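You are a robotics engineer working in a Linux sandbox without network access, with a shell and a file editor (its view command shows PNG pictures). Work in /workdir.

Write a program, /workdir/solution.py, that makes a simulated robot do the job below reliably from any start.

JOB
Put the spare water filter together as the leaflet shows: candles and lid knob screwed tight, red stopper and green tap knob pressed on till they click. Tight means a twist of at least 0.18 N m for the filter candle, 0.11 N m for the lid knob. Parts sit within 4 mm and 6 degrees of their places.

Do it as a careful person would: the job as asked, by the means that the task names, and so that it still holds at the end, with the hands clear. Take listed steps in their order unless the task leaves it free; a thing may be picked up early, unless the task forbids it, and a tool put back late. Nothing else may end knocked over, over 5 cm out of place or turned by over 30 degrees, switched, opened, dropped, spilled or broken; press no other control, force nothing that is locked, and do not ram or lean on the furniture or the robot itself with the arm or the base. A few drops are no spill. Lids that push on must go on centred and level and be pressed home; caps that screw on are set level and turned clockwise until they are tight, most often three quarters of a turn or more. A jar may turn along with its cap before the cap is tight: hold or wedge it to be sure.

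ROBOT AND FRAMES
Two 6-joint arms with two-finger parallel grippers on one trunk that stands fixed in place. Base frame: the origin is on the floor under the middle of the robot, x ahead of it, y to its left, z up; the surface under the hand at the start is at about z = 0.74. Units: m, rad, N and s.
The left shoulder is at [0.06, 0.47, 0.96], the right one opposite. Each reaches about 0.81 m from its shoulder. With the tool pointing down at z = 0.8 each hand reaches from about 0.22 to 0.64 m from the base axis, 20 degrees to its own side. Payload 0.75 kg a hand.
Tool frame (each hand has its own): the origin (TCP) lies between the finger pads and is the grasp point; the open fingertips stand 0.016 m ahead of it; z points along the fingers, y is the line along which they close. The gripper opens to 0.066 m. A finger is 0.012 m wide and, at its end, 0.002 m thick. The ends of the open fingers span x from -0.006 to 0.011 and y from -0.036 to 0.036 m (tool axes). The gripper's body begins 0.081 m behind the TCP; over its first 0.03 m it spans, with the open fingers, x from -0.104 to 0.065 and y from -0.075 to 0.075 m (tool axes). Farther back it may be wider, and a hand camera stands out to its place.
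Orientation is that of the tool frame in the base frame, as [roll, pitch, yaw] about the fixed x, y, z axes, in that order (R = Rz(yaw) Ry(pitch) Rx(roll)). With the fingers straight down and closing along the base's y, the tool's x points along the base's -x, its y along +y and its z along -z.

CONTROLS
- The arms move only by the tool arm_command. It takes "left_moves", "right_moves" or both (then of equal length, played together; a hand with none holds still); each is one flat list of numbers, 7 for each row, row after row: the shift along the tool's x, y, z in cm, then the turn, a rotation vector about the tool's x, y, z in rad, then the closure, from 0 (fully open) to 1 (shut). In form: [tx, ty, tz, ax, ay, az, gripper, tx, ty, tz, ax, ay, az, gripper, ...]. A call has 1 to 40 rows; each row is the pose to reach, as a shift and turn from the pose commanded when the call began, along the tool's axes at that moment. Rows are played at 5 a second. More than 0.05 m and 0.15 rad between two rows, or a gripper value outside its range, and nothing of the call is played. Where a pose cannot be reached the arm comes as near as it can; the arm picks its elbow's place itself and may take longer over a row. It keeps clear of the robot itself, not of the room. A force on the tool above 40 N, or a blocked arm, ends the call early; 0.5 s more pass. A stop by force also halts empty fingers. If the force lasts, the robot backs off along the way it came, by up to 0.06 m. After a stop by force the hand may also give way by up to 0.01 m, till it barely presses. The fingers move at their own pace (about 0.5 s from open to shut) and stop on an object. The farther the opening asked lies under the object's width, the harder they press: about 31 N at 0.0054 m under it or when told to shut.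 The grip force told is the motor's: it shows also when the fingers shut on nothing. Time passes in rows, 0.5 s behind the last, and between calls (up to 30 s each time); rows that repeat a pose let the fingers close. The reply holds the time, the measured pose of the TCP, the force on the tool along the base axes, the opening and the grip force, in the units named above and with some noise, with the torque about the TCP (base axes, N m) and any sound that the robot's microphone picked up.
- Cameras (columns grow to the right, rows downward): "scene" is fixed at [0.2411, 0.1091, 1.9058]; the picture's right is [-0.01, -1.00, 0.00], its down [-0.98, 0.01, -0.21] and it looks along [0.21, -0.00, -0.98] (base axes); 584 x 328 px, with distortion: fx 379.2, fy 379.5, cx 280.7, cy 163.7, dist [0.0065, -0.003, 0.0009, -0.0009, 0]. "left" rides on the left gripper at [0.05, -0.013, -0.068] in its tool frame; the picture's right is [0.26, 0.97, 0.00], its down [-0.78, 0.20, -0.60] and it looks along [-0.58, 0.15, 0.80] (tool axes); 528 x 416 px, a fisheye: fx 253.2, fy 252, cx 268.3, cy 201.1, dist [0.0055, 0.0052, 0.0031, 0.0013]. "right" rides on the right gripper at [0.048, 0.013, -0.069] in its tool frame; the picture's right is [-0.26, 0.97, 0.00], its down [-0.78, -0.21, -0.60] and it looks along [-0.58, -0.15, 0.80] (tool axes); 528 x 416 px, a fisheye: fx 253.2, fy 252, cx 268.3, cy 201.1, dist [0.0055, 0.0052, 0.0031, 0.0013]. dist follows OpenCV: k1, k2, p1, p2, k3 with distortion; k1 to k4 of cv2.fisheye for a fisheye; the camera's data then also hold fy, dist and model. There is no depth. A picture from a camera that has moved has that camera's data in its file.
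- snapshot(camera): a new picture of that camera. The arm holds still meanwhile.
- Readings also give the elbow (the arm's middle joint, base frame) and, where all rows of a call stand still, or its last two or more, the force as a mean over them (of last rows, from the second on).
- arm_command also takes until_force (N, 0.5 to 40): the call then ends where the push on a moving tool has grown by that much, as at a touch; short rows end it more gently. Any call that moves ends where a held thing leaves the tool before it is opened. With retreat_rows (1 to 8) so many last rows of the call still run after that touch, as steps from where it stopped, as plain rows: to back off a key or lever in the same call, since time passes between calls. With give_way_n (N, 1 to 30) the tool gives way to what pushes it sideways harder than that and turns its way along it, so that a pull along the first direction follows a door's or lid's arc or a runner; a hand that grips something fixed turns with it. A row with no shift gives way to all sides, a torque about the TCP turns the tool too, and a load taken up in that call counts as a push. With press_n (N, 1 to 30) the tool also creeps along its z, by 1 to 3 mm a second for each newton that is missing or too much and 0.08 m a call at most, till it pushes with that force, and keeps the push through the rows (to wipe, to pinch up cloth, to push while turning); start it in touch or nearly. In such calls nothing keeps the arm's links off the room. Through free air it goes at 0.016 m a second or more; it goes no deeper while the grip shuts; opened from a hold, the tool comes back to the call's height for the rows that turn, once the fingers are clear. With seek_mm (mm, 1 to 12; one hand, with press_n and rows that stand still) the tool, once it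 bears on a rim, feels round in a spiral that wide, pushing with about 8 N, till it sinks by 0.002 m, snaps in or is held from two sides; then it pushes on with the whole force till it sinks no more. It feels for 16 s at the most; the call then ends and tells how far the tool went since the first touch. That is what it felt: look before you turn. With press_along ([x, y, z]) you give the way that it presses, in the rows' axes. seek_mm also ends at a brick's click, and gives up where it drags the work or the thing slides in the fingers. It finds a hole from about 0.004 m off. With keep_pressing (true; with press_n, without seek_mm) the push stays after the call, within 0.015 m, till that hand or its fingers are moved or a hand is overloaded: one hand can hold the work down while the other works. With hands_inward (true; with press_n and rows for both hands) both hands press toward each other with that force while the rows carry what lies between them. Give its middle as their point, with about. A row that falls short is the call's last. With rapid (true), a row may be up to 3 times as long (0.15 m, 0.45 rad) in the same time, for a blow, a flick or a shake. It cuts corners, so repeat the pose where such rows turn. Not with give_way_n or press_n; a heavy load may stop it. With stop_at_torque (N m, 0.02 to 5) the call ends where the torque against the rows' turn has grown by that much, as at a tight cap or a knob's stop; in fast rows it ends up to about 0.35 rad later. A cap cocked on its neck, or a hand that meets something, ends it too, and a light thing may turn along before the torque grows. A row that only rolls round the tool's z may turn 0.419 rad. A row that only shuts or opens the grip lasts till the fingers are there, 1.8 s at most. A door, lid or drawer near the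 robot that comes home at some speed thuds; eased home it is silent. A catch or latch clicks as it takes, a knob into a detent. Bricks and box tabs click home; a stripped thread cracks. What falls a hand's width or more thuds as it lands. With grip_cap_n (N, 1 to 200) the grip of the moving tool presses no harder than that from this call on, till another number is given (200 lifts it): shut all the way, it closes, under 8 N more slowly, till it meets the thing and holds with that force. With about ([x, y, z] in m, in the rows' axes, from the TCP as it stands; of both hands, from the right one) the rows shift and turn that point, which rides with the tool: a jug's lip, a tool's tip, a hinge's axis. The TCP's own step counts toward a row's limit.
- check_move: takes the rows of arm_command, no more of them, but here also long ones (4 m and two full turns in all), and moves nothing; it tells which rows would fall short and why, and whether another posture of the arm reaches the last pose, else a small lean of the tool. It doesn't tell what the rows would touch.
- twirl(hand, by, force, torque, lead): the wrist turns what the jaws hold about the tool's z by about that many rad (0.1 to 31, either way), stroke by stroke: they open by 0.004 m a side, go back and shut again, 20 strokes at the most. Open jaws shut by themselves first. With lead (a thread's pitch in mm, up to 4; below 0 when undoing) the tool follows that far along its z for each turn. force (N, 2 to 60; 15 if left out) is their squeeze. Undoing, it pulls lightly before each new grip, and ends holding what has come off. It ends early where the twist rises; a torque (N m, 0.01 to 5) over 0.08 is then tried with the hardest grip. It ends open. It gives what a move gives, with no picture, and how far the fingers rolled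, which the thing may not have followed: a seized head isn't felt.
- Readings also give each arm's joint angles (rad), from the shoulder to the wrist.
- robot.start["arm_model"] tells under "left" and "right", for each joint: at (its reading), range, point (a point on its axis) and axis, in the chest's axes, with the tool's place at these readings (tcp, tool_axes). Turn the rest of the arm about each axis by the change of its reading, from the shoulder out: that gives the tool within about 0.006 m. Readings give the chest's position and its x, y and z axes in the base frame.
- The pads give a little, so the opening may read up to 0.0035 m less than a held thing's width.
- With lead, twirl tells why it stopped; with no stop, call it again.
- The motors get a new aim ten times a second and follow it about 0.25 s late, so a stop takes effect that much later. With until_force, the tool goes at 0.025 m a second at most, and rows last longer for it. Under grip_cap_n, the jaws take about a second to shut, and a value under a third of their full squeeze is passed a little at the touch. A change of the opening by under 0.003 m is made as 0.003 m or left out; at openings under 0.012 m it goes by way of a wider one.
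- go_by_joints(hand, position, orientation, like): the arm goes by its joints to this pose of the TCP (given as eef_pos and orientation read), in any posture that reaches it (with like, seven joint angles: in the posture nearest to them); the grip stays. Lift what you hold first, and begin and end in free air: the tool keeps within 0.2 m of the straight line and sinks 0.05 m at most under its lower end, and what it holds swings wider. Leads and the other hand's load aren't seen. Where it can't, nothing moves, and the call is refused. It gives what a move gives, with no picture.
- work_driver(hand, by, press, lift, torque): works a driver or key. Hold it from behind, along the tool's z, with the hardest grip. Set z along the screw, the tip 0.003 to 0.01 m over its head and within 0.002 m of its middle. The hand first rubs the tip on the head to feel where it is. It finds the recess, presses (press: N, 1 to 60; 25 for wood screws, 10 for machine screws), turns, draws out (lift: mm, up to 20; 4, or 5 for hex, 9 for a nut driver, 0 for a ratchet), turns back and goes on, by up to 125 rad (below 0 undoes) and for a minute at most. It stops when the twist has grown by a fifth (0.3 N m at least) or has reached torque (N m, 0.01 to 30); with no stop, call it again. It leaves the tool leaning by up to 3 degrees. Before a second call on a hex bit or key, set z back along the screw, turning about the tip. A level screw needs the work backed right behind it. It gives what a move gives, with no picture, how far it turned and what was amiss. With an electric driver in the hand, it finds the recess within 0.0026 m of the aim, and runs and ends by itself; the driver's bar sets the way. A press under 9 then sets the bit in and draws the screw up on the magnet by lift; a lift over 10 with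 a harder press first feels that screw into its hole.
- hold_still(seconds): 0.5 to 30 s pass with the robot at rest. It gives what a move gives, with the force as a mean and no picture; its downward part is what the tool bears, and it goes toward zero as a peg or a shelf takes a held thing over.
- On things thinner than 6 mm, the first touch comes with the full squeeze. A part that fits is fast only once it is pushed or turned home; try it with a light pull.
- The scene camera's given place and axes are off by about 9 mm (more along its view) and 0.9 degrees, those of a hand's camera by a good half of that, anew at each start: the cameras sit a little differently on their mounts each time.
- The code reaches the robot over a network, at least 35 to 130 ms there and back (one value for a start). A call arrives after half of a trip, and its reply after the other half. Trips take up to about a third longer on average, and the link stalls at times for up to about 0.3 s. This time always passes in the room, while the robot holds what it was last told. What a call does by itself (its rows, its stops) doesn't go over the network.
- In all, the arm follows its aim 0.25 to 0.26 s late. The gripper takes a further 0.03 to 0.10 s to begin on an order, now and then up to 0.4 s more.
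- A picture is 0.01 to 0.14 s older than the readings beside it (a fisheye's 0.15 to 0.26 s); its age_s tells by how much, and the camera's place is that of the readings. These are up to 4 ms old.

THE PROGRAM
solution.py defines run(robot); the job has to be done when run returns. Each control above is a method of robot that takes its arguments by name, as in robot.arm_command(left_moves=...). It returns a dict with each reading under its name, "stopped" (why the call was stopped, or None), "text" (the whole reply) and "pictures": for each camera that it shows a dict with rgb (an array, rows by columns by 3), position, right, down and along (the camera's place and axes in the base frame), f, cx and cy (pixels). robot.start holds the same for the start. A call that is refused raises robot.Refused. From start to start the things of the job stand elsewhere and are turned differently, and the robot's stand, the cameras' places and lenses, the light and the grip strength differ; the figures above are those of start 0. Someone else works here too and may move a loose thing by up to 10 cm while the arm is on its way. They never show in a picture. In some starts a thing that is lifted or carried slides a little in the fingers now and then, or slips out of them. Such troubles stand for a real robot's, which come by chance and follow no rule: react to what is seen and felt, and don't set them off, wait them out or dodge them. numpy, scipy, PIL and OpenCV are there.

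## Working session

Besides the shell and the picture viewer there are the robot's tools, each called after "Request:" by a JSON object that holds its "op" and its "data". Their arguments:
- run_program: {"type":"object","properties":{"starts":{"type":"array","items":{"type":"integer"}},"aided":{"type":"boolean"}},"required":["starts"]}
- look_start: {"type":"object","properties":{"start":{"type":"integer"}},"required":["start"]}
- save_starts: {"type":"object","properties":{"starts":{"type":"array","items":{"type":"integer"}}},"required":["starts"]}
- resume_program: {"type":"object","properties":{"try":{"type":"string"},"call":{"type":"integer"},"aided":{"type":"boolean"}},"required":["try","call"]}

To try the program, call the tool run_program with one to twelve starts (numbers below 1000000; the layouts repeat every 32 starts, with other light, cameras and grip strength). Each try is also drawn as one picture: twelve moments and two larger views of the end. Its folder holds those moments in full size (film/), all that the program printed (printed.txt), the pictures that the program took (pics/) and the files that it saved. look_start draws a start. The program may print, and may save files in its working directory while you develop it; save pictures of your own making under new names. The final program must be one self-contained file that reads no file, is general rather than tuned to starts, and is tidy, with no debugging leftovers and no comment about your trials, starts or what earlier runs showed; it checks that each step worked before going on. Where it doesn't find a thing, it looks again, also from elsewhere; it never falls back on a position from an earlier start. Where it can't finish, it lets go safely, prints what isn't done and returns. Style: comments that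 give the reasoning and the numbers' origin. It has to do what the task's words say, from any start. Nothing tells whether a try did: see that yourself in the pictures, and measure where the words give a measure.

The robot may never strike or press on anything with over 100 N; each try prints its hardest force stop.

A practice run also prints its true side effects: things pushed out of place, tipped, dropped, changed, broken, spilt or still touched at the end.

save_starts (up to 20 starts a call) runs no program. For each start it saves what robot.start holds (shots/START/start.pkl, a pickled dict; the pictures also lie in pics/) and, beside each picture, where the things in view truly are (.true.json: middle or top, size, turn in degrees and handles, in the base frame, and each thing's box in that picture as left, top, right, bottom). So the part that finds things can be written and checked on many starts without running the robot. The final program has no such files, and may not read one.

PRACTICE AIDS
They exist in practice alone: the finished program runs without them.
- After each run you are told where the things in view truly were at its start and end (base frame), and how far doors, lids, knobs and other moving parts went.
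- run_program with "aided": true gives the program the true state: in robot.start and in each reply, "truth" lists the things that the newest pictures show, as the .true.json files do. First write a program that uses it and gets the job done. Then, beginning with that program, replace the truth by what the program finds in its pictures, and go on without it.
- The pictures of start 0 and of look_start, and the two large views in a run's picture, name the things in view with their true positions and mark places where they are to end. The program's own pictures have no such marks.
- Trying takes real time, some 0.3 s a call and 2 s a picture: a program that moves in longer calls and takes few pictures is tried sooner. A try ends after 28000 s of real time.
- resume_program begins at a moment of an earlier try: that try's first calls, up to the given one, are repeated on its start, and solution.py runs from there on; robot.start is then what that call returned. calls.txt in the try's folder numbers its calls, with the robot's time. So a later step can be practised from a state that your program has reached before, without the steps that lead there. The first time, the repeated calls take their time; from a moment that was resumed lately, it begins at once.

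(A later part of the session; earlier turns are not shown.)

View /workdir/runs/035_start142/film.png

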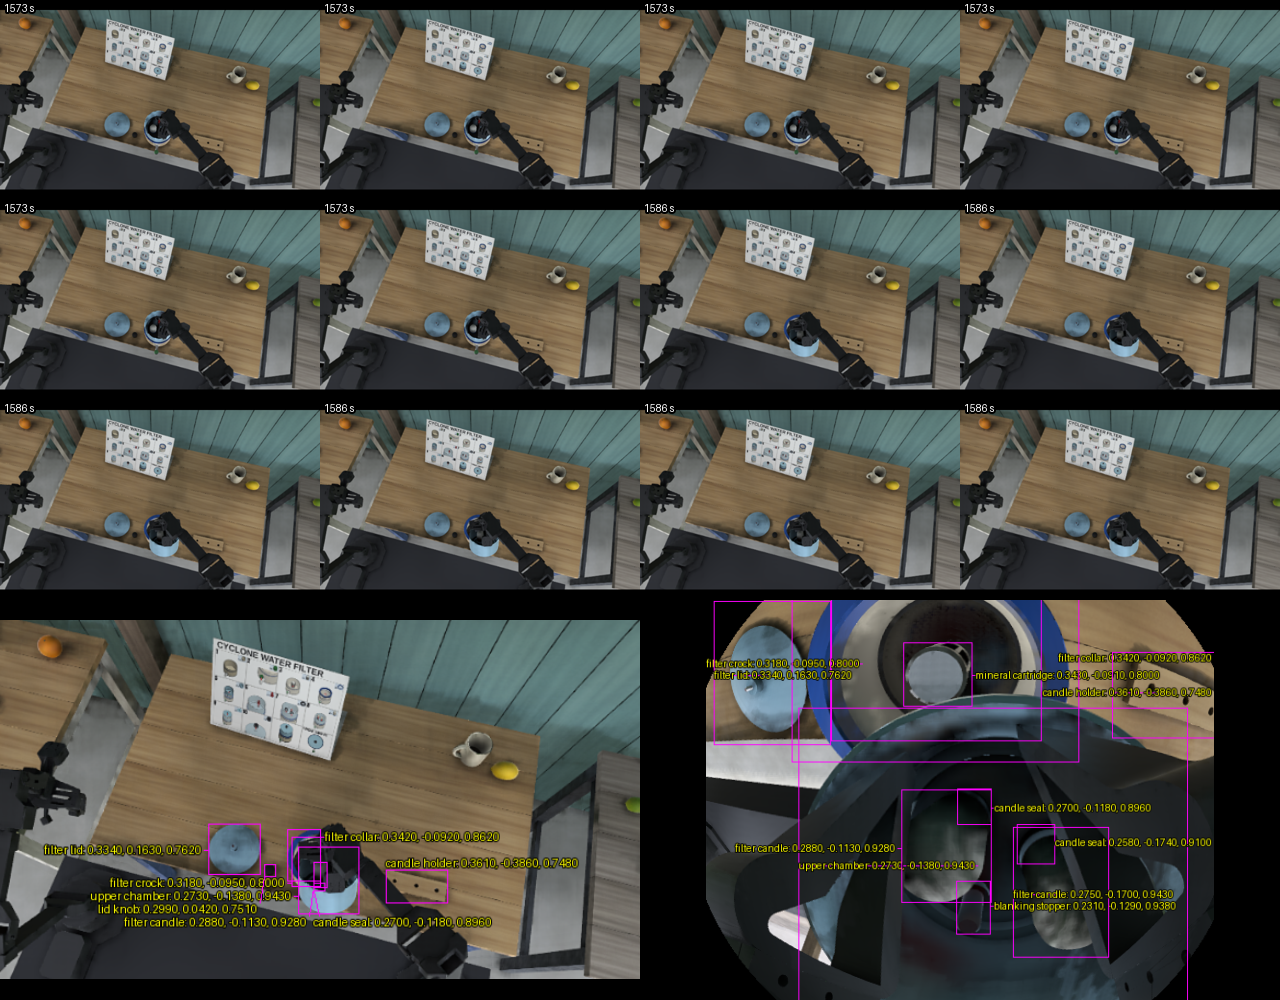

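```bash
cd /workdir
grep -n "def sink" -A16 src/b_arm.py; awk -F'[][]' '($2>=110 && $2<=200) || ($2>=1235 && $2<=1345)' runs/033_start147/log.txt | cut -c1-210; cat exp/v1.py
```

```text
246:    def sink(self, point, goal, step):
247-        """Lower a riding point by a small step. Only the shoulder goes down and the wrist keeps the point over goal,
248-        so that the other joints' jerks stay out of it and a blocked step does not push sideways."""
249-        slope = self.slopes(point)[:, 1]
250-        turn = -step / slope[2]
251-        aim = self.wrist_aim(point, goal - apply(self.tool, point) - slope * turn)
252-        aim[1] = max(aim[1], self.q[1] + self.band()[1]) + turn
253-        return self.nudge(aim)
254-
255-    def spring(self, force):
256-        """How far the aims must lie beyond the joints for the tool to press straight down with that force."""
257-        return -force * self.slopes(np.zeros(3))[2] / STIFFNESS
258-
259-    def grip(self, opening):
260-        closure = float(np.clip(1 - opening / FULL_OPENING, 0, 1))
261-        if closure != self.closure:
262-            self.play(np.array([self.aim] * 2), closure, free=False)
[113]  lower -0.7 F 2
[115]  close lid knob w 30.8 relax moved [-0.1  0.1 -0.1] close moved [-0.3 -0.  -0. ] F 0
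[115]  grasp lid knob width 30.8 tool miss [-1.7 -0.1 -0.8]
[118]   saw held lid knob -2.0 1.5 1.6 tilt 1/1 score 0.77 n 42 moved 3.4/0.1
[119]    >> arm_command {} stopped in row 7 (left hand): the held thing left the tool
[119]    MOVED lid knob [0.297 0.425 0.777] [0.323 0.439 0.751] hands [0.14 1.  ]
[119] MISHAP the left arm was stopped: stopped in row 7 (left hand): the held thing left the tool; the commanded pose is now the measured one; trying again
[148]   saw lid knob -4.4 0.1 3.4 tilt 3/180 score 0.91 n 70 moved 3.6/2.6
[148]  find_again lid knob -4.7 0.3 -0.1 tilt 0/180
[148]  next_move lid knob left lean 5 cost 8.5 from [0.321 0.444] -> None [0.28 0.   0.74]
[154]   saw lid knob -4.4 0.3 3.8 tilt 0/180 score 0.85 n 39 moved 3.9/0.2
[161]  lower 0.3 F 2
[163]  close lid knob w 30.4 relax moved [ 0.2 -0.1  0. ] close moved [ 0.1 -0.5  0.2] F 1
[163]  grasp lid knob width 30.4 tool miss [ 0.  -1.3  0.5]
[166]   saw held lid knob -2.6 1.5 3.8 tilt 0/179 score 0.73 n 39 moved 0.9/0.0
[172]   saw held lid knob -0.8 0.2 4.5 tilt 0/179 score 0.42 n 39 moved 0.4/0.2
[177]  lower 7.2 F 8 held lid knob -0.7 0.1 3.9 tilt 1/180 | 
[180]  let_go lid knob -1.0 0.2 -0.3 tilt 0/180 
[180]  next_move lid knob right lean 0 cost 3.8 from [ 0.28  -0.001] -> None [ 0.54 -0.28  0.74]
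[188]   saw lid knob -2.2 -0.5 3.1 tilt 0/180 score 0.85 n 38 moved 3.7/0.2
[192]  lower 0.4 F 1
[194]  close lid knob w 30.8 relax moved [ 0.3 -0.3 -0.3] close moved [0.  0.2 0.1] F 0
[194]  grasp lid knob width 30.8 tool miss [-0.  -0.9  0.2]
[197]   saw held lid knob -0.9 -1.4 2.3 tilt 1/179 score 0.68 n 40 moved 0.9/0.0
[1235]   saw upper chamber -0.0 0.0 1.9 yaw -0.2 score -0.15 n 0 moved 0.0/0.0
[1235]   saw lid -0.5 -0.5 0.6 score 0.83 n 245 moved 0.9/0.7
[1235]  misfit lid [-0.9  0.6  0.2] tilt 0.7 yaw 60.0 | lid in upper chamber: -0.0 0.0 110.0 tilt 0 yaw 67/103
[1235] STACK [292. -71.] 104.0 t0 | cartridge -1 -1 60 | collar -1 1 122 | chamber 0 1 169 y-1 | lid 0 1 232 | seal -29 -11 130 | knob 0 -121 66 | stopper 1 37 146 | candle 30 -12 167 | candle -30 -11 167
[1235] CHECKPOINT 13 t=1794 real=3126 in calls=2943 cpu=94 mem=439
[1235] STEP screw the lid knob on
[1235]  next_move lid knob right lean 0 cost 0.2 from [ 0.542 -0.28 ] -> lid [ 0.294 -0.067  0.985]
[1241]   saw lid -0.9 -0.8 0.1 score 0.77 n 249 moved 0.8/0.3
[1247]   saw lid knob 1.1 0.5 3.3 tilt 0/180 score 0.86 n 39 moved 3.8/0.2
[1255]  lower -0.8 F 1
[1257]  close lid knob w 30.0 relax moved [-1.1 -0.2 -0.1] close moved [0.7 0.1 0.1] F 0
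[1257]  grasp lid knob width 30.0 tool miss [-2.3 -1.2 -0.8]
[1260]   saw held lid knob 1.2 -0.7 3.8 tilt 1/179 score 0.70 n 38 moved 1.3/0.0
[1267]   saw held lid knob 0.2 -1.1 3.4 tilt 0/173 score 0.29 n 39 moved 2.5/0.1
[1267]   slide accepted lid knob 0.2 -1.1 3.4 tilt 0/173
[1267]   saw lid -0.6 -0.6 -0.3 score 0.76 n 87 moved 0.5/0.1
[1276]  lower 19.1 F 12 held lid knob 0.1 -1.3 3.5 tilt 0/173 | lid knob in lid: 1.8 0.8 55.0 tilt 173 yaw 133/67
[1276]     turn q5 -2.51 twist -0.012 F [-2 -4 12] off [0. 0. 0.] w 30.0 | lid knob in lid: 1.8 0.8 55.0 tilt 173 yaw 133/67
[1277]     turn q5 -2.51 twist -0.006 F [ 1  2 20] off [ 0.1  0.  -0.3] w 30.0 | lid knob in lid: 1.8 0.8 55.0 tilt 175 yaw 133/67
[1278]     turn q5 -0.97 twist 0.007 F [ 1  2 20] off [ 2.1 -0.  -0.5] w 30.0 | lid knob in lid: 2.6 -1.1 55.0 tilt 176 yaw 45/67
[1279]     turn q5 0.57 twist 0.006 F [-1 -2 18] off [ 3.2 -1.8 -0.7] w 30.0 | lid knob in lid: 1.6 -3.7 55.0 tilt 176 yaw -44/67
[1280]     turn q5 2.12 twist 0.003 F [-1 -3 21] off [ 2.3 -4.  -1. ] w 30.0 | lid knob in lid: -2.0 -3.0 54.0 tilt 176 yaw -132/67
[1283]    MOVED lid knob [ 0.293 -0.073  1.005] [ 0.324 -0.176  0.899] hands [0.7  0.16]
[1284]    >> arm_command {} heard: thud
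[1284]    MOVED lid knob [ 0.324 -0.176  0.899] [ 0.455 -0.167  0.751] hands [0.78 0.33]
[1293]  close lid knob w 53.0 relax moved [ 1.2 -0.7 -2.8] close moved [-0.5 -0.8  0.1] F 1
[1296]  let_go lid knob -164.6 95.5 243.4 lid knob in lid: -24.7 -187.6 -199.0 tilt 0 yaw -7/67
[1296] MISHAP the fingers did not close on the lid knob; trying again
[1313]   saw lid knob -164.6 95.5 243.4 score -0.13 n 63 moved 0.0/0.0
[1313]   saw lid knob -224.6 35.5 243.4 score -0.01 n 62 moved 0.0/0.0
[1328]   saw lid knob 0.7 0.3 -0.9 tilt 5/0 score 0.84 n 66 moved 0.8/5.4
[1328]  find_again lid knob 0.2 -0.0 -0.4
[1328]  next_move lid knob right lean 0 cost 0.2 from [ 0.458 -0.162] -> lid [ 0.293 -0.067  0.984]
[1336]   saw lid -1.5 -0.1 -0.3 score 0.76 n 239 moved 0.5/0.3
[1342]   saw lid knob 1.4 -0.4 -1.9 score 0.60 n 37 moved 2.0/0.1
from lib import *
import sys
ims=[]
for spec in sys.argv[1:]:
    run,n,k,name=spec.split(':'); name=name.replace('_',' ')
    ns=[int(f[-8:-4]) for f in sorted(glob.glob(f'runs/{run}/view_*.pkl')) if int(f[-8:-4])<=int(n)][-int(k):]
    for i in ns:
        v,job,tt=load_view(run,i); ts=truth_of(KINDS[name],tt or [])
        if not ts: print('no truth',i); continue
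        p=v.project(apply(inv(v.camera),np.array(ts[0]['centre']))[None])[0]
        H=70; im=np.pad(v.lens['rgb'],((H,H),(H,H),(0,0))); x,y=np.clip(p,0,[527,415]).astype(int)
        im=cv2.resize(im[y:y+2*H,x:x+2*H],None,fx=2.5,fy=2.5,interpolation=cv2.INTER_CUBIC)
        ims.append((255*(im/255)**0.7).astype(np.uint8))
sheet(ims,4)
```

```bash
cd /workdir && PYTHONPATH=/workdir:$PYTHONPATH python3 exp/v1.py 033_start147:154:5:lid_knob 033_start147:188:1:lid_knob 033_start147:1247:1:lid_knob 033_start147:1342:3:lid_knob 033_start147:105:2:lid_knob && cat lib.py | head -60; cat exp/o1.py
```

```text
import glob
exec(''.join(open(f).read() for f in sorted(glob.glob('/workdir/src/*.py'))+['/workdir/exp/dev.py']))
import os
def load_view(run, n):
    """(view, job-like world, truth) of a dev picture"""
    side, lens, width, s, truth = pickle.load(open(f'/workdir/runs/{run}/view_{n:04d}.pkl', 'rb'))
    class Rb: pass
    rb = Rb(); rb.start = dict(pickle.load(open('/workdir/shots/0/start.pkl', 'rb'))); rb.start[side + '_grip_width'] = width
    job = Job(rb); restore(job, s); arm = [a for a in job.arms if a.side == side][0]
    return View(arm, lens), job, truth
_d = open('/workdir/exp/devjob.py').read()
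KINDS = {k.name: k for k in (CROCK, CHAMBER, LID, COLLAR, CARTRIDGE, SEAL, TAP_KNOB, LID_KNOB, STOPPER, CANDLE, HOLDER, LEAFLET)}
exec(_d[_d.index('ALL_HOLDS ='):_d.index('# ---- end of shared')])
def load_ck(path):
    class Rb: pass
    rb = Rb(); rb.start = dict(pickle.load(open('/workdir/shots/0/start.pkl', 'rb'))); job = Job(rb); restore(job, pickle.load(open('/workdir/runs/' + path, 'rb')))
    return job
def survey_of(run):
    fs = sorted(glob.glob(f'/workdir/runs/{run}/view_*.pkl'))[:18]
    class Rb: pass
    rb = Rb(); rb.start = dict(pickle.load(open('/workdir/shots/0/start.pkl', 'rb'))); job = Job(rb); views = []; truth = {}
    for f in fs:
        side, lens, width, s, tt = pickle.load(open(f, 'rb'))
        views.append(View([a for a in job.arms if a.side == side][0], lens))
    from truth import truth as T_
    return job, views, T_(int(run.split('start')[1]) % 32)
# on_its_head margins on the grasp views
from lib import *
import sys,re
for run in sorted(sum([glob.glob('runs/'+p) for p in sys.argv[1:]],[])):
    L=open(run+'/log.txt').read().split('\n'); run=run[5:]; out=[]
    for i,l in enumerate(L):
        m=re.match(r'\[(\d+)\]   saw (cartridge|tap knob)',l)
        if not m or not os.path.exists(f'runs/{run}/view_{int(m[1]):04d}.pkl'): continue
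        if not any(re.match(r'\[\d+\]  (lower|close|grasp)',x) for x in L[i+1:i+3]): continue
        v,job,tt=load_view(run,int(m[1])); t=job.things(KINDS[m[2]])[0]
        if t.lies or t.arm: continue
        job.sighted(t,[v])
        circles = np.array([circle(24) * share * t.kind.bore + t.kind.height * UP for share in (0.5, 1.8)])
        px=v.project(apply(v.seen_from(t), circles))
        hole, beside = log_colour(sample(v.rgb, px)).mean((1, 2))
        ts=truth_of(t.kind,tt or [])
        out.append(f"{m[2][:3]}{m[1]}:{beside-hole:.2f}"+(f"(t{ts[0]['tilt']})" if ts and ts[0]['tilt'] else '')+('' if sample(v.usable,px).min()>.9 else '!'))
    print(run,*out,flush=True)
```

View /workdir/v/a.png

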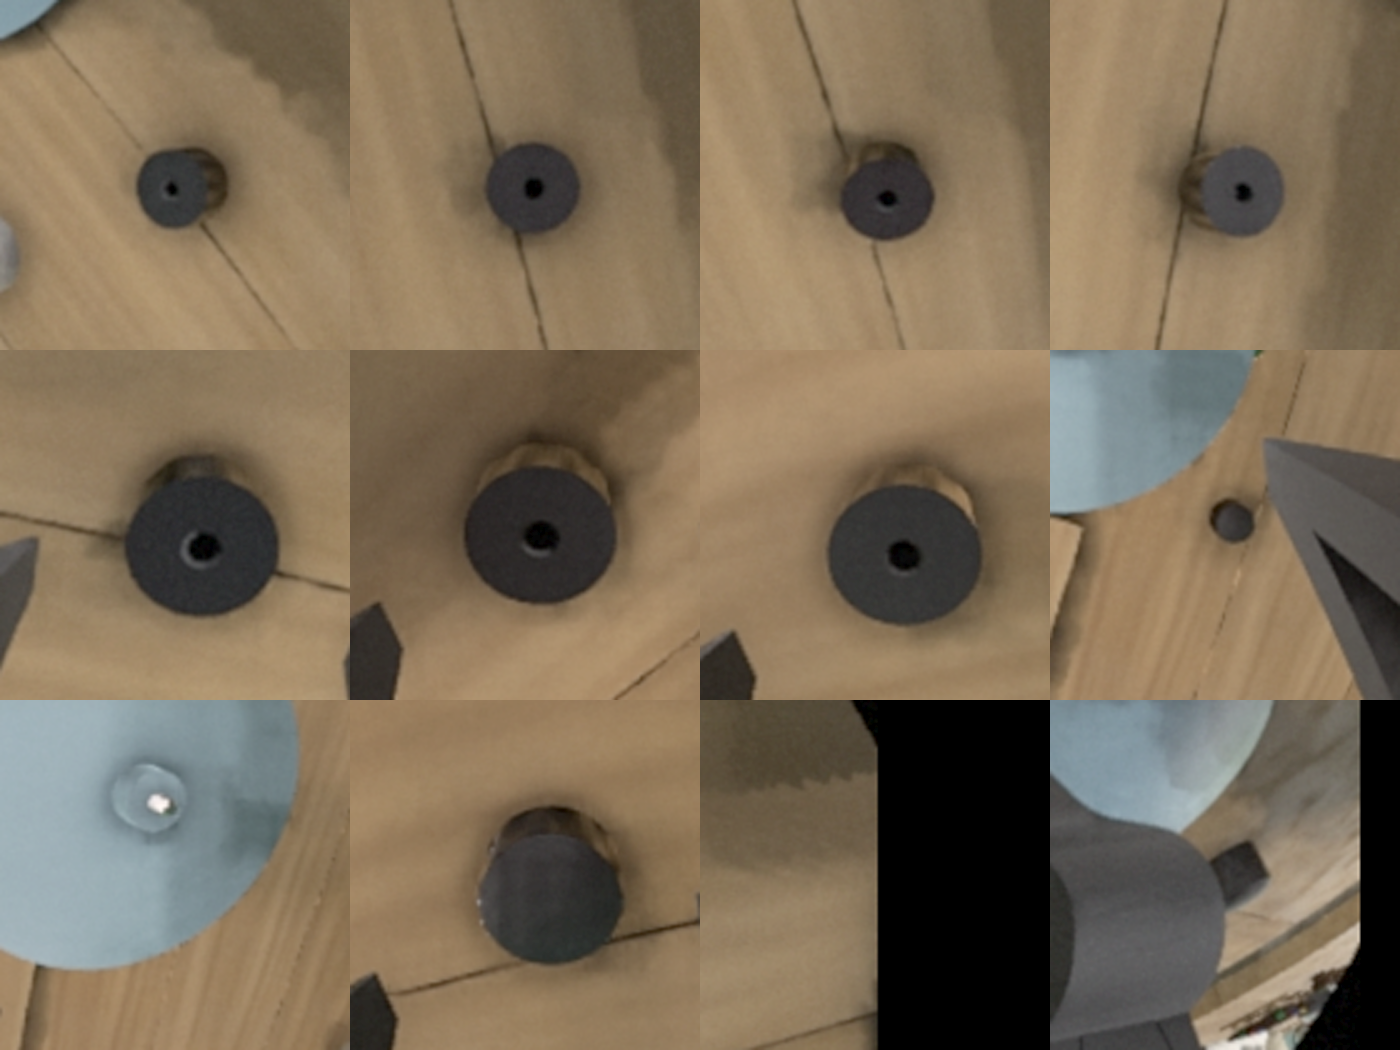

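```bash
cd /workdir && sed -n '1,23p;100,500p' src/e_plan.py; cat exp/p5.py
```

```text
# ----------------------------------------------------------------------------
# Planning: grasps, resting places, routes and the building site
# ----------------------------------------------------------------------------

# The gripper's body in the tool frame (rail, motor, camera, wrist), and the middle line of the forearm.
BODY = np.vstack([Block((-28, -75, -105), (28, 75, -78)).skin(12 * MM),
                  Block((-118, -25, -135), (-28, 25, -92)).skin(15 * MM),
                  Block((44, -36, -97), (66, 36, -68)).skin(12 * MM), cylinder(40, -220, -135).skin(18 * MM)])
BODY_CORNERS = BODY[ConvexHull(BODY).vertices]
FOREARM_LINE, FOREARM_RADIUS = np.linspace(0.1, FOREARM, 6)[:, None] * UP, 0.04
# Where the plate under the arms ends, with the margin that the robot keeps from it: toward the table, and upward.
PLATE_FRONT, PLATE_TOP = 0.187, 0.847
FAR = 0.07  # beyond this a gap is simply wide
TIP_ROOM = 1 * MM  # kept between the fingertips and the table
PARK = np.array([-0.1, -0.55, 1.9, 0, 1.75, 0])
TURNS = spin("z", np.arange(0, 360, 15) * DEG)
LEANS = np.r_[0, np.outer([5, 10, 20, 30, 35, 40, 45, 50, 60, 75, 90], [1, -1]).ravel()] * DEG
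STACK = Kind("filter", [cylinder(81, 0, 245)])  # the room that the finished filter takes
HOP = 3.0  # the cost of setting a thing down and taking it anew, in units of Arm.strain



def arm_gaps(arm, q, riding, things):
    """For each posture the gaps of the points that ride with the tool, and of the forearm; then the lowest height."""
    chain = arm.chain(q + arm.offsets)
    points, forearm = apply(arm.base @ chain[-1], riding), apply(arm.base @ chain[2], FOREARM_LINE)
    to_trunk = np.maximum(norm((points - arm.shoulder)[..., :2]) - 0.1, points[..., 2] - arm.shoulder[2] - 0.05)
    return (np.c_[np.minimum(gaps(points, things), to_trunk), gaps(forearm, things) - FOREARM_RADIUS],
            points[..., 2].min(1) - TABLE)


def reach_cost(arm, T, hold):
    """How good tool poses are for an arm. It must also reach 3 cm higher and keep its body off the table. It had best
    point straight down; a lean of 49 to 58 degrees toward the camera, which then looks over the work, is a last resort.
    """
    cost = np.full(T.shape[:-2], np.inf)
    ok = (abs(T[..., 2, 1]) < np.sin(hold.slant)) & (T[..., 2, 0] > -0.85)
    ok[ok] = apply(T[ok], BODY_CORNERS)[..., 2].min(-1) > TABLE + 0.008
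    T = T[ok]
    cost[ok] = (np.maximum(arm.strain(arm.ik(T)), arm.strain(arm.ik(shift(z=0.03) @ T)))
                + (lean_of(T) / (30 * DEG)) ** 2 + HOP * (T[:, 2, 0] < -0.75))
    return cost


def pose_cost(arm, T, hold, opening, things, slack=0.0):
    """reach_cost, plus a cost for all that comes within 1 cm of the hand, there or on the last 3 cm down. The
    gripper's body is known less exactly than the fingers, so it counts as 5 mm larger."""
    cost = reach_cost(arm, T, hold)
    for height in (0, 0.03):
        ok = np.isfinite(cost)
        if ok.any():
            gap, _ = arm_gaps(arm, arm.ik(shift(z=height) @ T[ok]), hand_points(opening), things)
            gap[:, -len(BODY) - len(FOREARM_LINE):] -= 5 * MM
            crowding = 0.15 * (np.maximum(1 - gap / 0.01, 0) ** 3).sum(1)
            cost[ok] += np.where(gap.min(1) > 0.5 * MM - slack, crowding, np.inf)
    return cost


def room_beside(taken):
    return CELL * cv2.distanceTransform((taken == 0).astype(np.uint8), cv2.DIST_L2, 5)


class Seat:
    """Where a thing belongs: a pose in its carrier's frame (or the base frame). If keyed, its turn matters too."""

    def __init__(self, carrier, offset, keyed=False):
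        self.carrier, self.offset, self.keyed = carrier, offset, keyed

    @property
    def T(self):
        return self.offset if self.carrier is None else self.carrier.T @ self.offset


class Move:
    """One pick and place: the cheapest of a hold's grasps (or of those given), and the seat that it leads to."""

    def __init__(self, thing, arm, hold, costs, target, grasps=None):
        self.thing, self.arm, self.hold, self.target, self.cost = thing, arm, hold, target, costs.min()
        self.grasp = (hold.grasps if grasps is None else grasps)[np.unravel_index(costs.argmin(), costs.shape)]

    @property
    def tool(self):
        return off_table(self.thing.T @ self.grasp, self.hold.opening)

    @property
    def pinched(self):
        """The thing's pose in the tool frame once the pads, closing now, have brought it to their middle."""
        held = inv(self.arm.tool) @ self.thing.T
        return shift(y=-apply(held, self.grasp[:3, 3])[1]) @ held


def cheapest(moves):
    return min((move for move in moves if np.isfinite(move.cost)), key=lambda move: move.cost, default=None)


class Planner:
    def __init__(self, arms):
        self.arms, self.world, self.table = arms, [], None

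    def standing(self, *without):
        return [thing for thing in self.world if thing.arm is None and thing not in without]

    def things(self, kind):
        return [thing for thing in self.world if thing.kind is kind]

    def costs_at(self, arm, thing, hold, T, opening, without=None):
        """pose_cost of each grasp on the thing, were it to lie at T. The table must not keep the pads off the thing."""
        tools = off_table(T @ hold.grasps, opening)
        raised = (tools - T @ hold.grasps)[..., 2, 3]
        cost = pose_cost(arm, tools, hold, opening, self.standing(thing, without) + [Thing(thing.kind, T)])
        return np.where(raised < max(5.5 * MM, hold.width / 5 + MM), cost + (raised / (5 * MM)) ** 2, np.inf)

    def resting_places(self, thing):
        """Seats where a thing can be set down: free spots on the table, and the holder's free holes if it has a stud.
        Spots where it has rested before are left out, so that no plan goes round in a circle."""
        kind, seats = thing.kind, []
        free = room_beside(sum(footprint(apply(other.T, other.kind.skin)) for other in self.standing(thing)))
        for spot in thing.rested:
            free[norm((CELLS - spot)[..., :2]) < 0.03] = 0
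        for rest in kind.rests if thing.lies else kind.rests[:1]:
            rest, upright = shift(*-apply(rest, kind.middle)[:2]) @ rest, rest[2, 2] > 0.9
            size, brink = (kind.radius, -0.01) if upright else (kind.reach, 0.01)
            room = np.minimum(free, self.table - brink) - size
            # 3 cm of room lets the fingers in from any side; the big parts are taken by their tops and need less.
            roomy = (room > (0.012 if kind.big else 0.03)) & (CELLS[..., 0] < 0.62)
            grid = (slice(None, None, 5 if upright else 9),) * 2
            seats += [Seat(None, shift(*cell) @ turn @ rest) for cell in CELLS[grid][roomy[grid]]
                      for turn in TURNS[::24 if upright else 3]]
        for holder in self.things(HOLDER) if kind.stud else []:
            holes = [Seat(holder, hole @ shift(z=-kind.stud)) for hole in HOLDER_HOLES]
            seats += [hole for hole in holes if gaps(hole.T[:3, 3] + np.array([[0, 0, 0.03]]),
                                                     self.standing(thing, holder)).min() > 0.025]
        return seats

    def next_move(self, thing, seat=None, takers=(), keep_clear=None):
        """The first move on the cheapest way of a thing to its seat.

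        One grasp does not always serve: a thing may have to change hands, or be stood up, so it may rest on the way.
        Without a seat, it is to end where one of the takers can take it and the map keep_clear allows it."""
        hold = HOLDS[thing.kind]
        pick = {arm: self.costs_at(arm, thing, hold, thing.T, hold.opening) for arm in self.arms}
        finish = {arm: np.full(hold.grasps.shape[:2], np.inf) for arm in self.arms}
        if seat:
            for arm in self.arms:
                finish[arm][hold.seating] = self.costs_at(arm, thing, hold, seat.T, hold.release)[hold.seating]
            if not np.isfinite(list(finish.values())).any():
                return self.make_room(thing, seat.T, [hold])
        keyed = seat and seat.keyed
        moves = [Move(thing, arm, hold, pick[arm] + (finish[arm] if keyed else finish[arm].min(1)[:, None]), seat)
                 for arm in self.arms]
        if min(move.cost for move in moves) > HOP + 1:
            moves += self.detours(thing, pick, finish, takers, keep_clear)
        return (cheapest(moves) or self.way_out(thing, norm(CELLS - thing.middle) - 0.06)
                or self.make_room(thing, thing.T, [hold] + PINCHES.get(thing.kind, [])))

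    def detours(self, thing, pick, finish, takers, keep_clear):
        """Moves for next_move that lead by way of a resting place. A thing is round, so all that a grasp carries from
        one place to the next is its lean, and the cost from each place on comes out of a few rounds of minima."""
        hold, places = HOLDS[thing.kind], self.resting_places(thing)
        if not places or not np.isfinite(list(pick.values())).any():
            return []
        poses = np.array([place.T for place in places])
        tools = poses[:, None, None] @ hold.grasps[:, ::1 if poses[:, 2, 2].min() < 0.9 else 3]
        detour = norm(poses[:, :2, 3] - thing.middle[:2])[:, None]
        cost = {arm: reach_cost(arm, tools, hold).min(2) + detour for arm in self.arms}
        stay = np.full(len(places), np.inf)
        if takers:
            allowed = keep_clear[cell_of(apply(poses, thing.kind.middle))] > thing.kind.reach + 0.015
            stay[allowed] = np.min([cost[arm][allowed].min(1) for arm in takers], 0)
        checked = np.zeros(len(places), bool)
        while True:
            onward = stay
            for _ in range(3):
                carried = {arm: np.minimum(finish[arm].min(1), HOP + (cost[arm] + onward[:, None]).min(0))
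                           for arm in cost}
                onward = np.min([stay] + [(cost[arm] + carried[arm]).min(1) for arm in cost], 0)
            totals = [HOP + (pick[arm].min(1) + cost[arm]).min(1) + onward for arm in cost]
            side, k = np.unravel_index(np.argmin(totals), np.shape(totals))
            if checked[k] or not np.isfinite(totals[side][k]):
                arm = self.arms[side]
                return [Move(thing, arm, hold, HOP + pick[arm] + cost[arm][k][:, None] + onward[k], places[k])]
            # So far that place was judged by reach alone; now its neighbours count too.
            checked[k] = True
            for arm in cost:
                cost[arm][k] = self.costs_at(arm, thing, hold, poses[k], hold.opening).min(1) + detour[k]
            if np.isfinite(stay[k]):
                stay[k] = min(cost[arm][k].min() for arm in takers)

    def way_out(self, thing, keep_clear):
        """A move, by any hold, to an open place near by where the thing is easy to take and the map keep_clear allows
        it. A thing that has fallen over is stood up if that can be done."""
        proper, kind = HOLDS[thing.kind], thing.kind
        places = [place for place in self.resting_places(thing)
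                  if not place.carrier and keep_clear[cell_of(apply(place.T, kind.middle))] > kind.reach + 0.015]
        if not places:
            return None
        poses = np.array([place.T for place in places])
        tools = poses[:, None, None] @ proper.grasps[np.isin(abs(LEANS), (0, 90 * DEG)), ::3]
        drawback = (np.maximum(1 - gaps(poses[:, :3, 3] + 0.02 * UP, self.standing(thing)) / FAR, 0)
                    + 3 * norm(poses[:, :3, 3] - thing.middle) + 4 * HOP * (poses[:, 2, 2] < 0.9))
        moves = []
        for arm in self.arms:
            ease = reach_cost(arm, tools, proper).min((1, 2)) + drawback
            for hold in [proper] + PINCHES.get(kind, []):
                pick = self.costs_at(arm, thing, hold, thing.T, hold.opening) + (hold is not proper)
                if np.isfinite(pick).any():
                    rough = reach_cost(arm, poses[:, None, None] @ hold.grasps[:, ::3], hold).min(2)
                    for k in np.argsort(ease + (pick.min(1) + rough).min(1))[:8]:
                        put = self.costs_at(arm, thing, hold, poses[k], hold.opening).min(1)
                        moves.append(Move(thing, arm, hold, pick + put[:, None] + ease[k], places[k]))
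        return cheapest(moves)

    def make_room(self, thing, T, holds):
        """A move that takes away what keeps the hands from a thing at T; if no single thing does, the nearest one."""
        spot = apply(T, thing.kind.middle)
        loose = [other for other in self.standing(thing)
                 if other.kind in HOLDS and other.kind is not CROCK and not other.fitted]
        loose.sort(key=lambda other: norm(other.middle - spot) - other.kind.reach)
        for other in loose[:4]:
            best = cheapest(Move(Thing(thing.kind, T), arm, hold,
                                 self.costs_at(arm, thing, hold, T, hold.opening, other), None)
                            for arm in self.arms for hold in holds)
            if best:
                move = self.way_out(other, room_beside(footprint(apply(best.tool, hand_points(best.hold.opening)))))
                if move:
                    return move
        move = loose and norm(loose[0].middle - spot) < 0.15 and self.way_out(loose[0], norm(CELLS - spot) - 0.08)
        if not move:
            raise Trouble(f"no way was found to take the {thing.name} where it has to go")
        return move

    def seating_turn(self, arm, seat):
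        """The seat, turned about its axis as suits the arm and its present hold best, or None if no turn does. The hold
        is a few millimetres off the planned one, so the margins of the plan may be used up here."""
        thing = arm.held
        turns = np.eye(4)[None] if seat.keyed else spin("z", np.arange(0, 360, 5) * DEG)
        tools = seat.T @ turns @ inv(thing.T)
        cost = pose_cost(arm, tools, thing.hold, thing.hold.release, self.standing(), 4 * MM)
        if not np.isfinite(cost.min()):
            return None
        if thing.kind in (CANDLE, LID_KNOB) and seat.carrier and seat.carrier.fitted:
            cost += 0.3 * arm.sign * np.nan_to_num(arm.ik(tools)[:, 5])  # room for a long first stroke of screwing
        return Seat(seat.carrier, seat.offset @ turns[cost.argmin()], seat.keyed)

    def place_aside(self, arm):
        """The nearest resting place that suits the present hold on a thing."""
        thing, places = arm.held, self.resting_places(arm.held)
        poses = np.array([place.T for place in places]).reshape(-1, 1, 4, 4)
        cost = (reach_cost(arm, poses @ TURNS @ inv(thing.T), thing.hold).min(1)
                + 3 * norm(poses[:, 0, :3, 3] - arm.tool[:3, 3]))
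        for k in np.argsort(cost)[:20]:
            if self.seating_turn(arm, places[k]):
                return places[k]
        raise Trouble(f"there is no place to put the {thing.name} down")

    def column(self, arm, T):
        """Postures from T upward in steps of 2.5 cm; where reach runs out, the hand leans away from the shoulder."""
        outward = np.arctan2(*(T[:2, 3] - arm.shoulder[:2])[::-1])
        leans = shift(*T[:3, 3]) @ spin("z", outward) @ spin("y", -np.arange(0, 50, 2.5) * DEG) @ spin("z", -outward)
        q = arm.ik(shift(z=np.arange(0, 0.23, 0.025))[:, None] @ leans @ shift(*-T[:3, 3]) @ T)
        strain = arm.strain(q) + 0.1 * np.arange(len(leans))
        postures = [q[0, 0]]
        for level, costs in zip(q[1:], strain[1:]):
            if not np.isfinite(costs.min()) or abs(level[costs.argmin()] - postures[-1]).max() > 0.6:
                break
            postures.append(level[costs.argmin()])
        return np.array(postures)

    def veering(self, arm, column, riding):
        """A column that steps sideways, 6 mm a level, till it keeps 15 mm from things; it ends where it is blocked."""
        things, aside = self.standing(), np.zeros(3)
        postures, least = [column[0]], min(arm_gaps(arm, column[:1], riding, things)[0].min(), 2 * MM) - 1.5 * MM
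        for level in column[1:]:
            options = aside + np.vstack([np.zeros(3), 6 * MM * circle(8)])
            q = arm.ik(shift(*options.T) @ arm.fk(level))
            reached = np.isfinite(arm.strain(q))
            if not reached.any():
                break
            options, q = options[reached], q[reached]
            gap = arm_gaps(arm, q, riding, things)[0].min(1)
            k = np.argmax(np.minimum(gap, 0.015) - 0.2 * norm(options))
            if gap[k] < least:
                break
            aside = options[k]
            postures.append(q[k])
        return np.array(postures)

    def route(self, arm, goal):
        """A way to the tool pose goal as three lines of postures: up, across and down."""
        things, riding = self.standing(), hand_points(arm.width)
        if arm.held:
            skin = arm.held.kind.skin
            riding = np.vstack([riding, apply(arm.held.T, skin[::len(skin) // 400 + 1])])

        def across(a, b):
            """The cost of a straight line of postures. It keeps 2 cm from things, as the arm trails and sags by about
            1 cm, and if long stays 11 cm over the table, above all that somebody may have moved unseen."""
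            length = norm(np.diff(apply(arm.fk(np.linspace(a, b, 9)), BODY[::40]), axis=0)).max(1).sum()
            gap, height = arm_gaps(arm, np.linspace(a, b, int(length / 0.012) + 2), riding, things)
            need = min(0.02, 0.002 + length / 4)
            if min(gap.min(), height.min()) < need / 3:
                return np.inf
            return length + 50 * max(need - gap.min(), 0) + 10 * max(min(0.11, length / 2) - height.min(), 0)

        up, down = (self.veering(arm, self.column(arm, T), riding) for T in (arm.tool, goal))
        best = (np.inf, 0, 0, [])
        for i, j in sorted(np.ndindex(len(up), len(down)), key=sum):
            if 0.025 * (i + j) + norm(arm.fk(up[i])[:3, 3] - arm.fk(down[j])[:3, 3]) < best[0] - 0.05:
                best = min(best, (0.025 * (i + j) + across(up[i], down[j]), i, j, []))
        if best[0] > 1.2:
            # No good straight line: try by way of a posture that is drawn in and high.
            for share, drawn_in in product((0.5, 0, 1), ((-0.5, 1.6, 0, 1.6), (-0.7, 1.4, 0, 1.7))):
                via = up[-1] + share * (down[-1] - up[-1])
                via[1:5] = drawn_in
                cost = 0.025 * (len(up) + len(down)) + across(up[-1], via) + across(via, down[-1])
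                if cost < best[0]:
                    best = (cost, len(up) - 1, len(down) - 1, [via])
        cost, i, j, via = best
        if not np.isfinite(cost):
            raise Mishap(f"the {arm.side} arm has no free way")
        return up[1:i + 1], np.array(via + [down[j]]), down[:j][::-1]

    def viewpoint(self, place, distance, arms, unlike):
        """An arm and a tool pose that show a place ahead of the fingers, from another side than the views `unlike`."""
        leans = np.concatenate([np.eye(4)[None]] + [TURNS[::2] @ spin("y", a * DEG) for a in (15, 30, 45)])
        axes = (leans[:, None] @ spin("y", np.pi) @ TURNS[::2]).reshape(-1, 4, 4)
        tools = np.concatenate([shift(*place) @ axes @ shift(-0.02, 0, -distance - more) for more in (0, 0.06)])
        options = []
        for arm in arms:
            q, eyes = arm.ik(tools), (tools @ arm.mount)[:, :3, 3]
            cost = (arm.strain(q) + (angle_between(eyes - place, UP) / (30 * DEG)) ** 2 + 8 * norm(eyes - place)
                    + 0.1 * abs(q - arm.q).sum(1) + 0.5 * (abs(arm.q - PARK).max() < 0.1))
            for view in unlike:
                cost += 4 * np.exp(-(angle_between(eyes - place, view.camera[:3, 3] - place) / (20 * DEG)) ** 2)
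            for k in np.argsort(np.nan_to_num(cost, nan=np.inf))[:40]:
                if np.isfinite(cost[k]):
                    gap, height = arm_gaps(arm, q[k][None], hand_points(FULL_OPENING), self.standing())
                    hidden = any(solid.hides(apply(inv(thing.T), place[None]), apply(inv(thing.T), eyes[k]))[0]
                                 for thing in self.standing() if thing.distance(place[None])[0] > 2 * MM
                                 for solid in thing.kind.solids)
                    if min(gap.min(), height[0] - 0.02) > 0.02:
                        options.append((cost[k] + 5 * hidden, arm, tools[k]))
        return min(options, key=lambda option: option[0], default=(0, None, None))[1:]

    def in_the_way(self, crock, site):
        """The things that must move before the crock is drawn to the site, each with the arms that are to take it
        later and a map of where it may go: those on the crock's way, and those that the finished filter would put out
        of reach."""
        room, stack = self.swept(crock, site), [Thing(STACK, shift(*site))]
        found = []
        for thing in self.standing(crock):
            if thing.kind in HOLDS and not thing.fitted:
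                hold = HOLDS[thing.kind]
                # The lid knob needs the right arm, which alone can point down over the site.
                takers = self.arms if thing.kind in (TAP_KNOB, CARTRIDGE, COLLAR, LID) else self.arms[1:]
                tools = off_table(thing.T @ hold.grasps, hold.opening)
                early = thing.kind in (TAP_KNOB, CARTRIDGE, COLLAR, CHAMBER)
                now = min(pose_cost(arm, tools, hold, hold.opening, []).min() for arm in self.arms)
                later = min(pose_cost(arm, tools, hold, hold.opening, [] if early else stack).min() for arm in takers)
                if room[footprint(apply(thing.T, thing.kind.skin)) > 0].min(initial=1) < 0.012 or later > now + 2:
                    aside = np.minimum(room, norm(CELLS - site) - 0.17)
                    found.append((thing, takers, aside * ((CELLS[..., 1] < site[1]) | (len(takers) > 1))))
        # From the right, which frees the middle for handing over.
        return sorted(found, key=lambda entry: entry[0].middle[1])

    def swept(self, crock, site):
        """For each cell, its distance from the ground over which the crock and its tap slide to the site."""
        taken = 0
        for solids in (crock.kind.solids[:1], TAP):
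            skin = apply(crock.T, np.vstack([solid.skin(20 * MM) for solid in solids]))
            taken = taken | footprint(np.vstack([skin, skin + site - crock.T[:3, 3] * [1, 1, 0] - TABLE * UP]))
        return room_beside(taken)

    def choose_site(self, crock):
        """Where to build. A hand that points down reaches 0.55 m at the height of the lid knob, and the sockets lie
        3 cm off the middle, so the site should be within 0.49 m of the right shoulder, and then as near the left one as
        can be."""
        peg = apply(crock.T, PEG[:3, 3]) - crock.T[:3, 3]
        right, left = (norm((CELLS - SHOULDER[side])[..., :2]) for side in ("right", "left"))
        cost = (np.maximum(right - 0.47, 0) / 0.025) ** 2 + (np.maximum(left - 0.57, 0) / 0.05) ** 2
        cost[(self.table < CROCK.radius + 5 * MM) | (CELLS[..., 0] < PLATE_FRONT + max(0.11, 0.045 - peg[0]))] = np.inf
        prints = {thing: footprint(apply(thing.T, thing.kind.skin)) > 0 for thing in self.standing(crock)}
        options = []
        for k in np.argsort(cost[::2, ::2], None)[:150]:
            site, total = CELLS[::2, ::2].reshape(-1, 3)[k], cost[::2, ::2].flat[k]
            room = self.swept(crock, site)
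            for thing, cells in prints.items():
                gap = room[cells].min(initial=1)
                if thing.kind in HOLDS:
                    total += (gap < 0.012) * (3 if thing.kind.big else 1)
                else:
                    total += np.inf if gap < 0.008 else max(0.035 - gap, 0) / 0.01
            options.append((total, k))
        total, k = min(options)
        if not np.isfinite(total):
            raise Trouble("there is no room to build within the arms' reach")
        return CELLS[::2, ::2].reshape(-1, 3)[k]

    def drag_leg(self, crock, site):
        """The grasp (as a move) and the shift that bring the crock farthest toward the site. The grasp is on the
        leading side of the rim, so that the crock trails straight behind it."""
        way, hold = (site - crock.T[:3, 3]) * [1, 1, 0], HOLDS[CROCK]
        leading = hold.grasps[hold.seating]
        leading = leading[(abs(leading[..., 1, 1]) > 0.999) & (leading[..., 1, 3] > 0)]  # those on the +y side
        headings = np.arctan2(way[1], way[0]) - np.pi / 2 + np.array([0, 8, -8]) * DEG
        tools = (shift(*crock.T[:3, 3]) @ spin("z", headings)[:, None] @ leading).reshape(-1, 4, 4)
        shares, options = np.linspace(0, 1, 11), []
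        others = [thing for thing in self.standing() if thing.root is not crock]
        for arm in self.arms:
            cost = np.array([pose_cost(arm, shift(*way * share) @ tools, hold, hold.opening, others)
                             for share in shares])
            cost += np.repeat([0, 0.5, 0.5], len(leading))
            worst = np.maximum.accumulate(cost) + 40 * norm(way) * (1 - shares[:, None]) + HOP * (shares[:, None] < 1)
            leg = way * shares[1 + worst[1:].min(1).argmin()]
            options.append((Move(crock, arm, hold, worst[1:].min(0), None, inv(crock.T) @ tools), leg))
        move, leg = min(options, key=lambda option: option[0].cost)
        if not np.isfinite(move.cost):
            raise Trouble("no arm can draw the crock nearer")
        return move, leg
exec(open('lib.py').read()); import time,sys,os,traceback
from truth import truth
def fake(s):
    class Rb: pass
    rb=Rb(); rb.start=pickle.load(open(f'shots/{s}/start.pkl','rb')); link=Link(rb)
    class FA(Arm):
        q=property(lambda self:self._q if hasattr(self,'_q') else PARK); width=property(lambda self:getattr(self,'_w',0.066))
    P=Planner([FA(link,'left'),FA(link,'right')]); tt=truth(s)
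    for t in tt:
        if t['name'] not in NAMES: continue
        th=from_truth(t)
        if th.kind in (CANDLE,STOPPER):
            r=th.kind.rests[0]; th.T=shift(*t['centre'][:2],TABLE)@spin('z',t['yaw']*DEG+np.pi/2)@shift(*-apply(r,th.kind.middle)[:2])@r
        P.world.append(th)
    hx=P.things(HOLDER)[0].T[0,3]; edge=min([0.19,0.24,0.29],key=lambda e:abs(hx-0.13-e))
    if s in (9,23): edge={9:0.19,23:0.24}[s]
    hy=P.things(HOLDER)[0].T[1,3] if s!=23 else -0.385; P.table=np.maximum(np.minimum(CELLS[...,0]-edge,0.65-abs(CELLS[...,1]-hy-0.337)),0)
    return P
def go(P,arm,T,log):
    for o in P.arms:
        if o is not arm: o._q=PARK
    up,ac,dn=P.route(arm,T); arm._q=arm.ik(T)
    if len(ac)>1: log.append('via')
def carry_out(P,thing0,log,seat=None,**k):
    for n in range(7):
        m=P.next_move(thing0,seat,**k); thing=m.thing
        arm,tool,target,hold=m.arm,m.tool,m.target,m.hold; arm._w=hold.opening; thing.hold=hold
        go(P,arm,shift(z=0.05)@tool if np.isfinite(arm.strain(arm.ik(shift(z=0.05)@tool))) else shift(z=0.03)@tool,log); arm._q=arm.ik(tool); arm._w=hold.width
        thing.put(inv(tool)@thing.T,arm=arm); arm.held=thing
        t2=P.seating_turn(arm,target); T=t2.T@inv(thing.T); go(P,arm,shift(z=0.025)@T,log); arm._q=arm.ik(T)
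        thing.put(t2.T,target.carrier); arm.held=None; arm._w=hold.release; thing.fitted=target is seat; thing.rested.append(thing.middle)
        log.append(f"{thing.name[:5] if n==0 or thing is not thing0 else ''}{'*' if hold is not HOLDS[thing.kind] else ''}{arm.side[0].upper()}{lean_of(tool)/DEG:.0f}>{lean_of(T)/DEG:.0f}"+('' if target is seat else 'H' if target.carrier else '(%.2f,%.2f)'%tuple(thing.middle[:2]))+(f'c{m.cost:.0f}' if m.cost>15 else ''))
        if target is seat or seat is None: return
    raise Trouble('loop')
def whole(s):
    global P
    P=fake(s); log=[]; t0=time.time(); one=lambda k:P.things(k)[0]
    try:
        crock=one(CROCK); site=P.choose_site(crock); log.append('site(%.2f,%.2f|%.2f,%.2f)'%(*site[:2],*[norm((site-a.shoulder)[:2]) for a in P.arms])); room=P.swept(crock,site)
        for n in range(14):
            w=P.in_the_way(crock,site)
            if not w: break
            carry_out(P,w[0][0],log,takers=w[0][1],keep_clear=w[0][2])
        for n in range(4):
            if norm((crock.T[:3,3]-site)[:2])<0.005: break
            m,leg=P.drag_leg(crock,site); arm,tool=m.arm,m.tool; crock.T=shift(*leg)@crock.T; log.append(f'drag{arm.side[0]}{lean_of(tool)/DEG:.0f}:{norm(leg):.2f}')
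        log.clear(); rng=np.random.default_rng(s)
        for kind,rest,seat in ((CARTRIDGE,shift(-.038)@CARTRIDGE.rests[1],Seat(crock,shift(z=.022))),(CARTRIDGE,shift(z=.076)@spin('x',np.pi),Seat(crock,shift(z=.022))),
                (TAP_KNOB,TAP_KNOB.rests[1],Seat(crock,PEG)),(TAP_KNOB,shift(z=.019)@spin('x',np.pi),Seat(crock,PEG))):
            c=one(kind); p0=c.middle.copy(); T0=c.T
            for _ in range(200):
                p=p0+rng.random()*(site-p0)+rng.normal(0,0.05,3); c.put(shift(*p[:2],TABLE)@spin('z',rng.random()*6.28)@rest); c.fitted=False; c.rested=[]
                if gaps(apply(c.T,c.kind.skin),P.standing(c)).min()>0 and P.table[cell_of(p)]>0.02: break
            log.append('\n   || %s %.0f (%.2f,%.2f)'%(kind.name,c.T[2,2],*p[:2]))
            try: carry_out(P,c,log,seat)
            except (Trouble,Mishap) as e: log.append(f'!!! {e}'); [setattr(a,'held',None) for a in P.arms]; c.put(T0)
    except Exception as e: log.append(f'!!! {type(e).__name__} {e} '+traceback.format_exc().split('\n')[-4][-60:])
    print(s,f'{time.time()-t0:.0f}s',' '.join(log),flush=True)
for s in map(int,sys.argv[1:]): whole(s)
```

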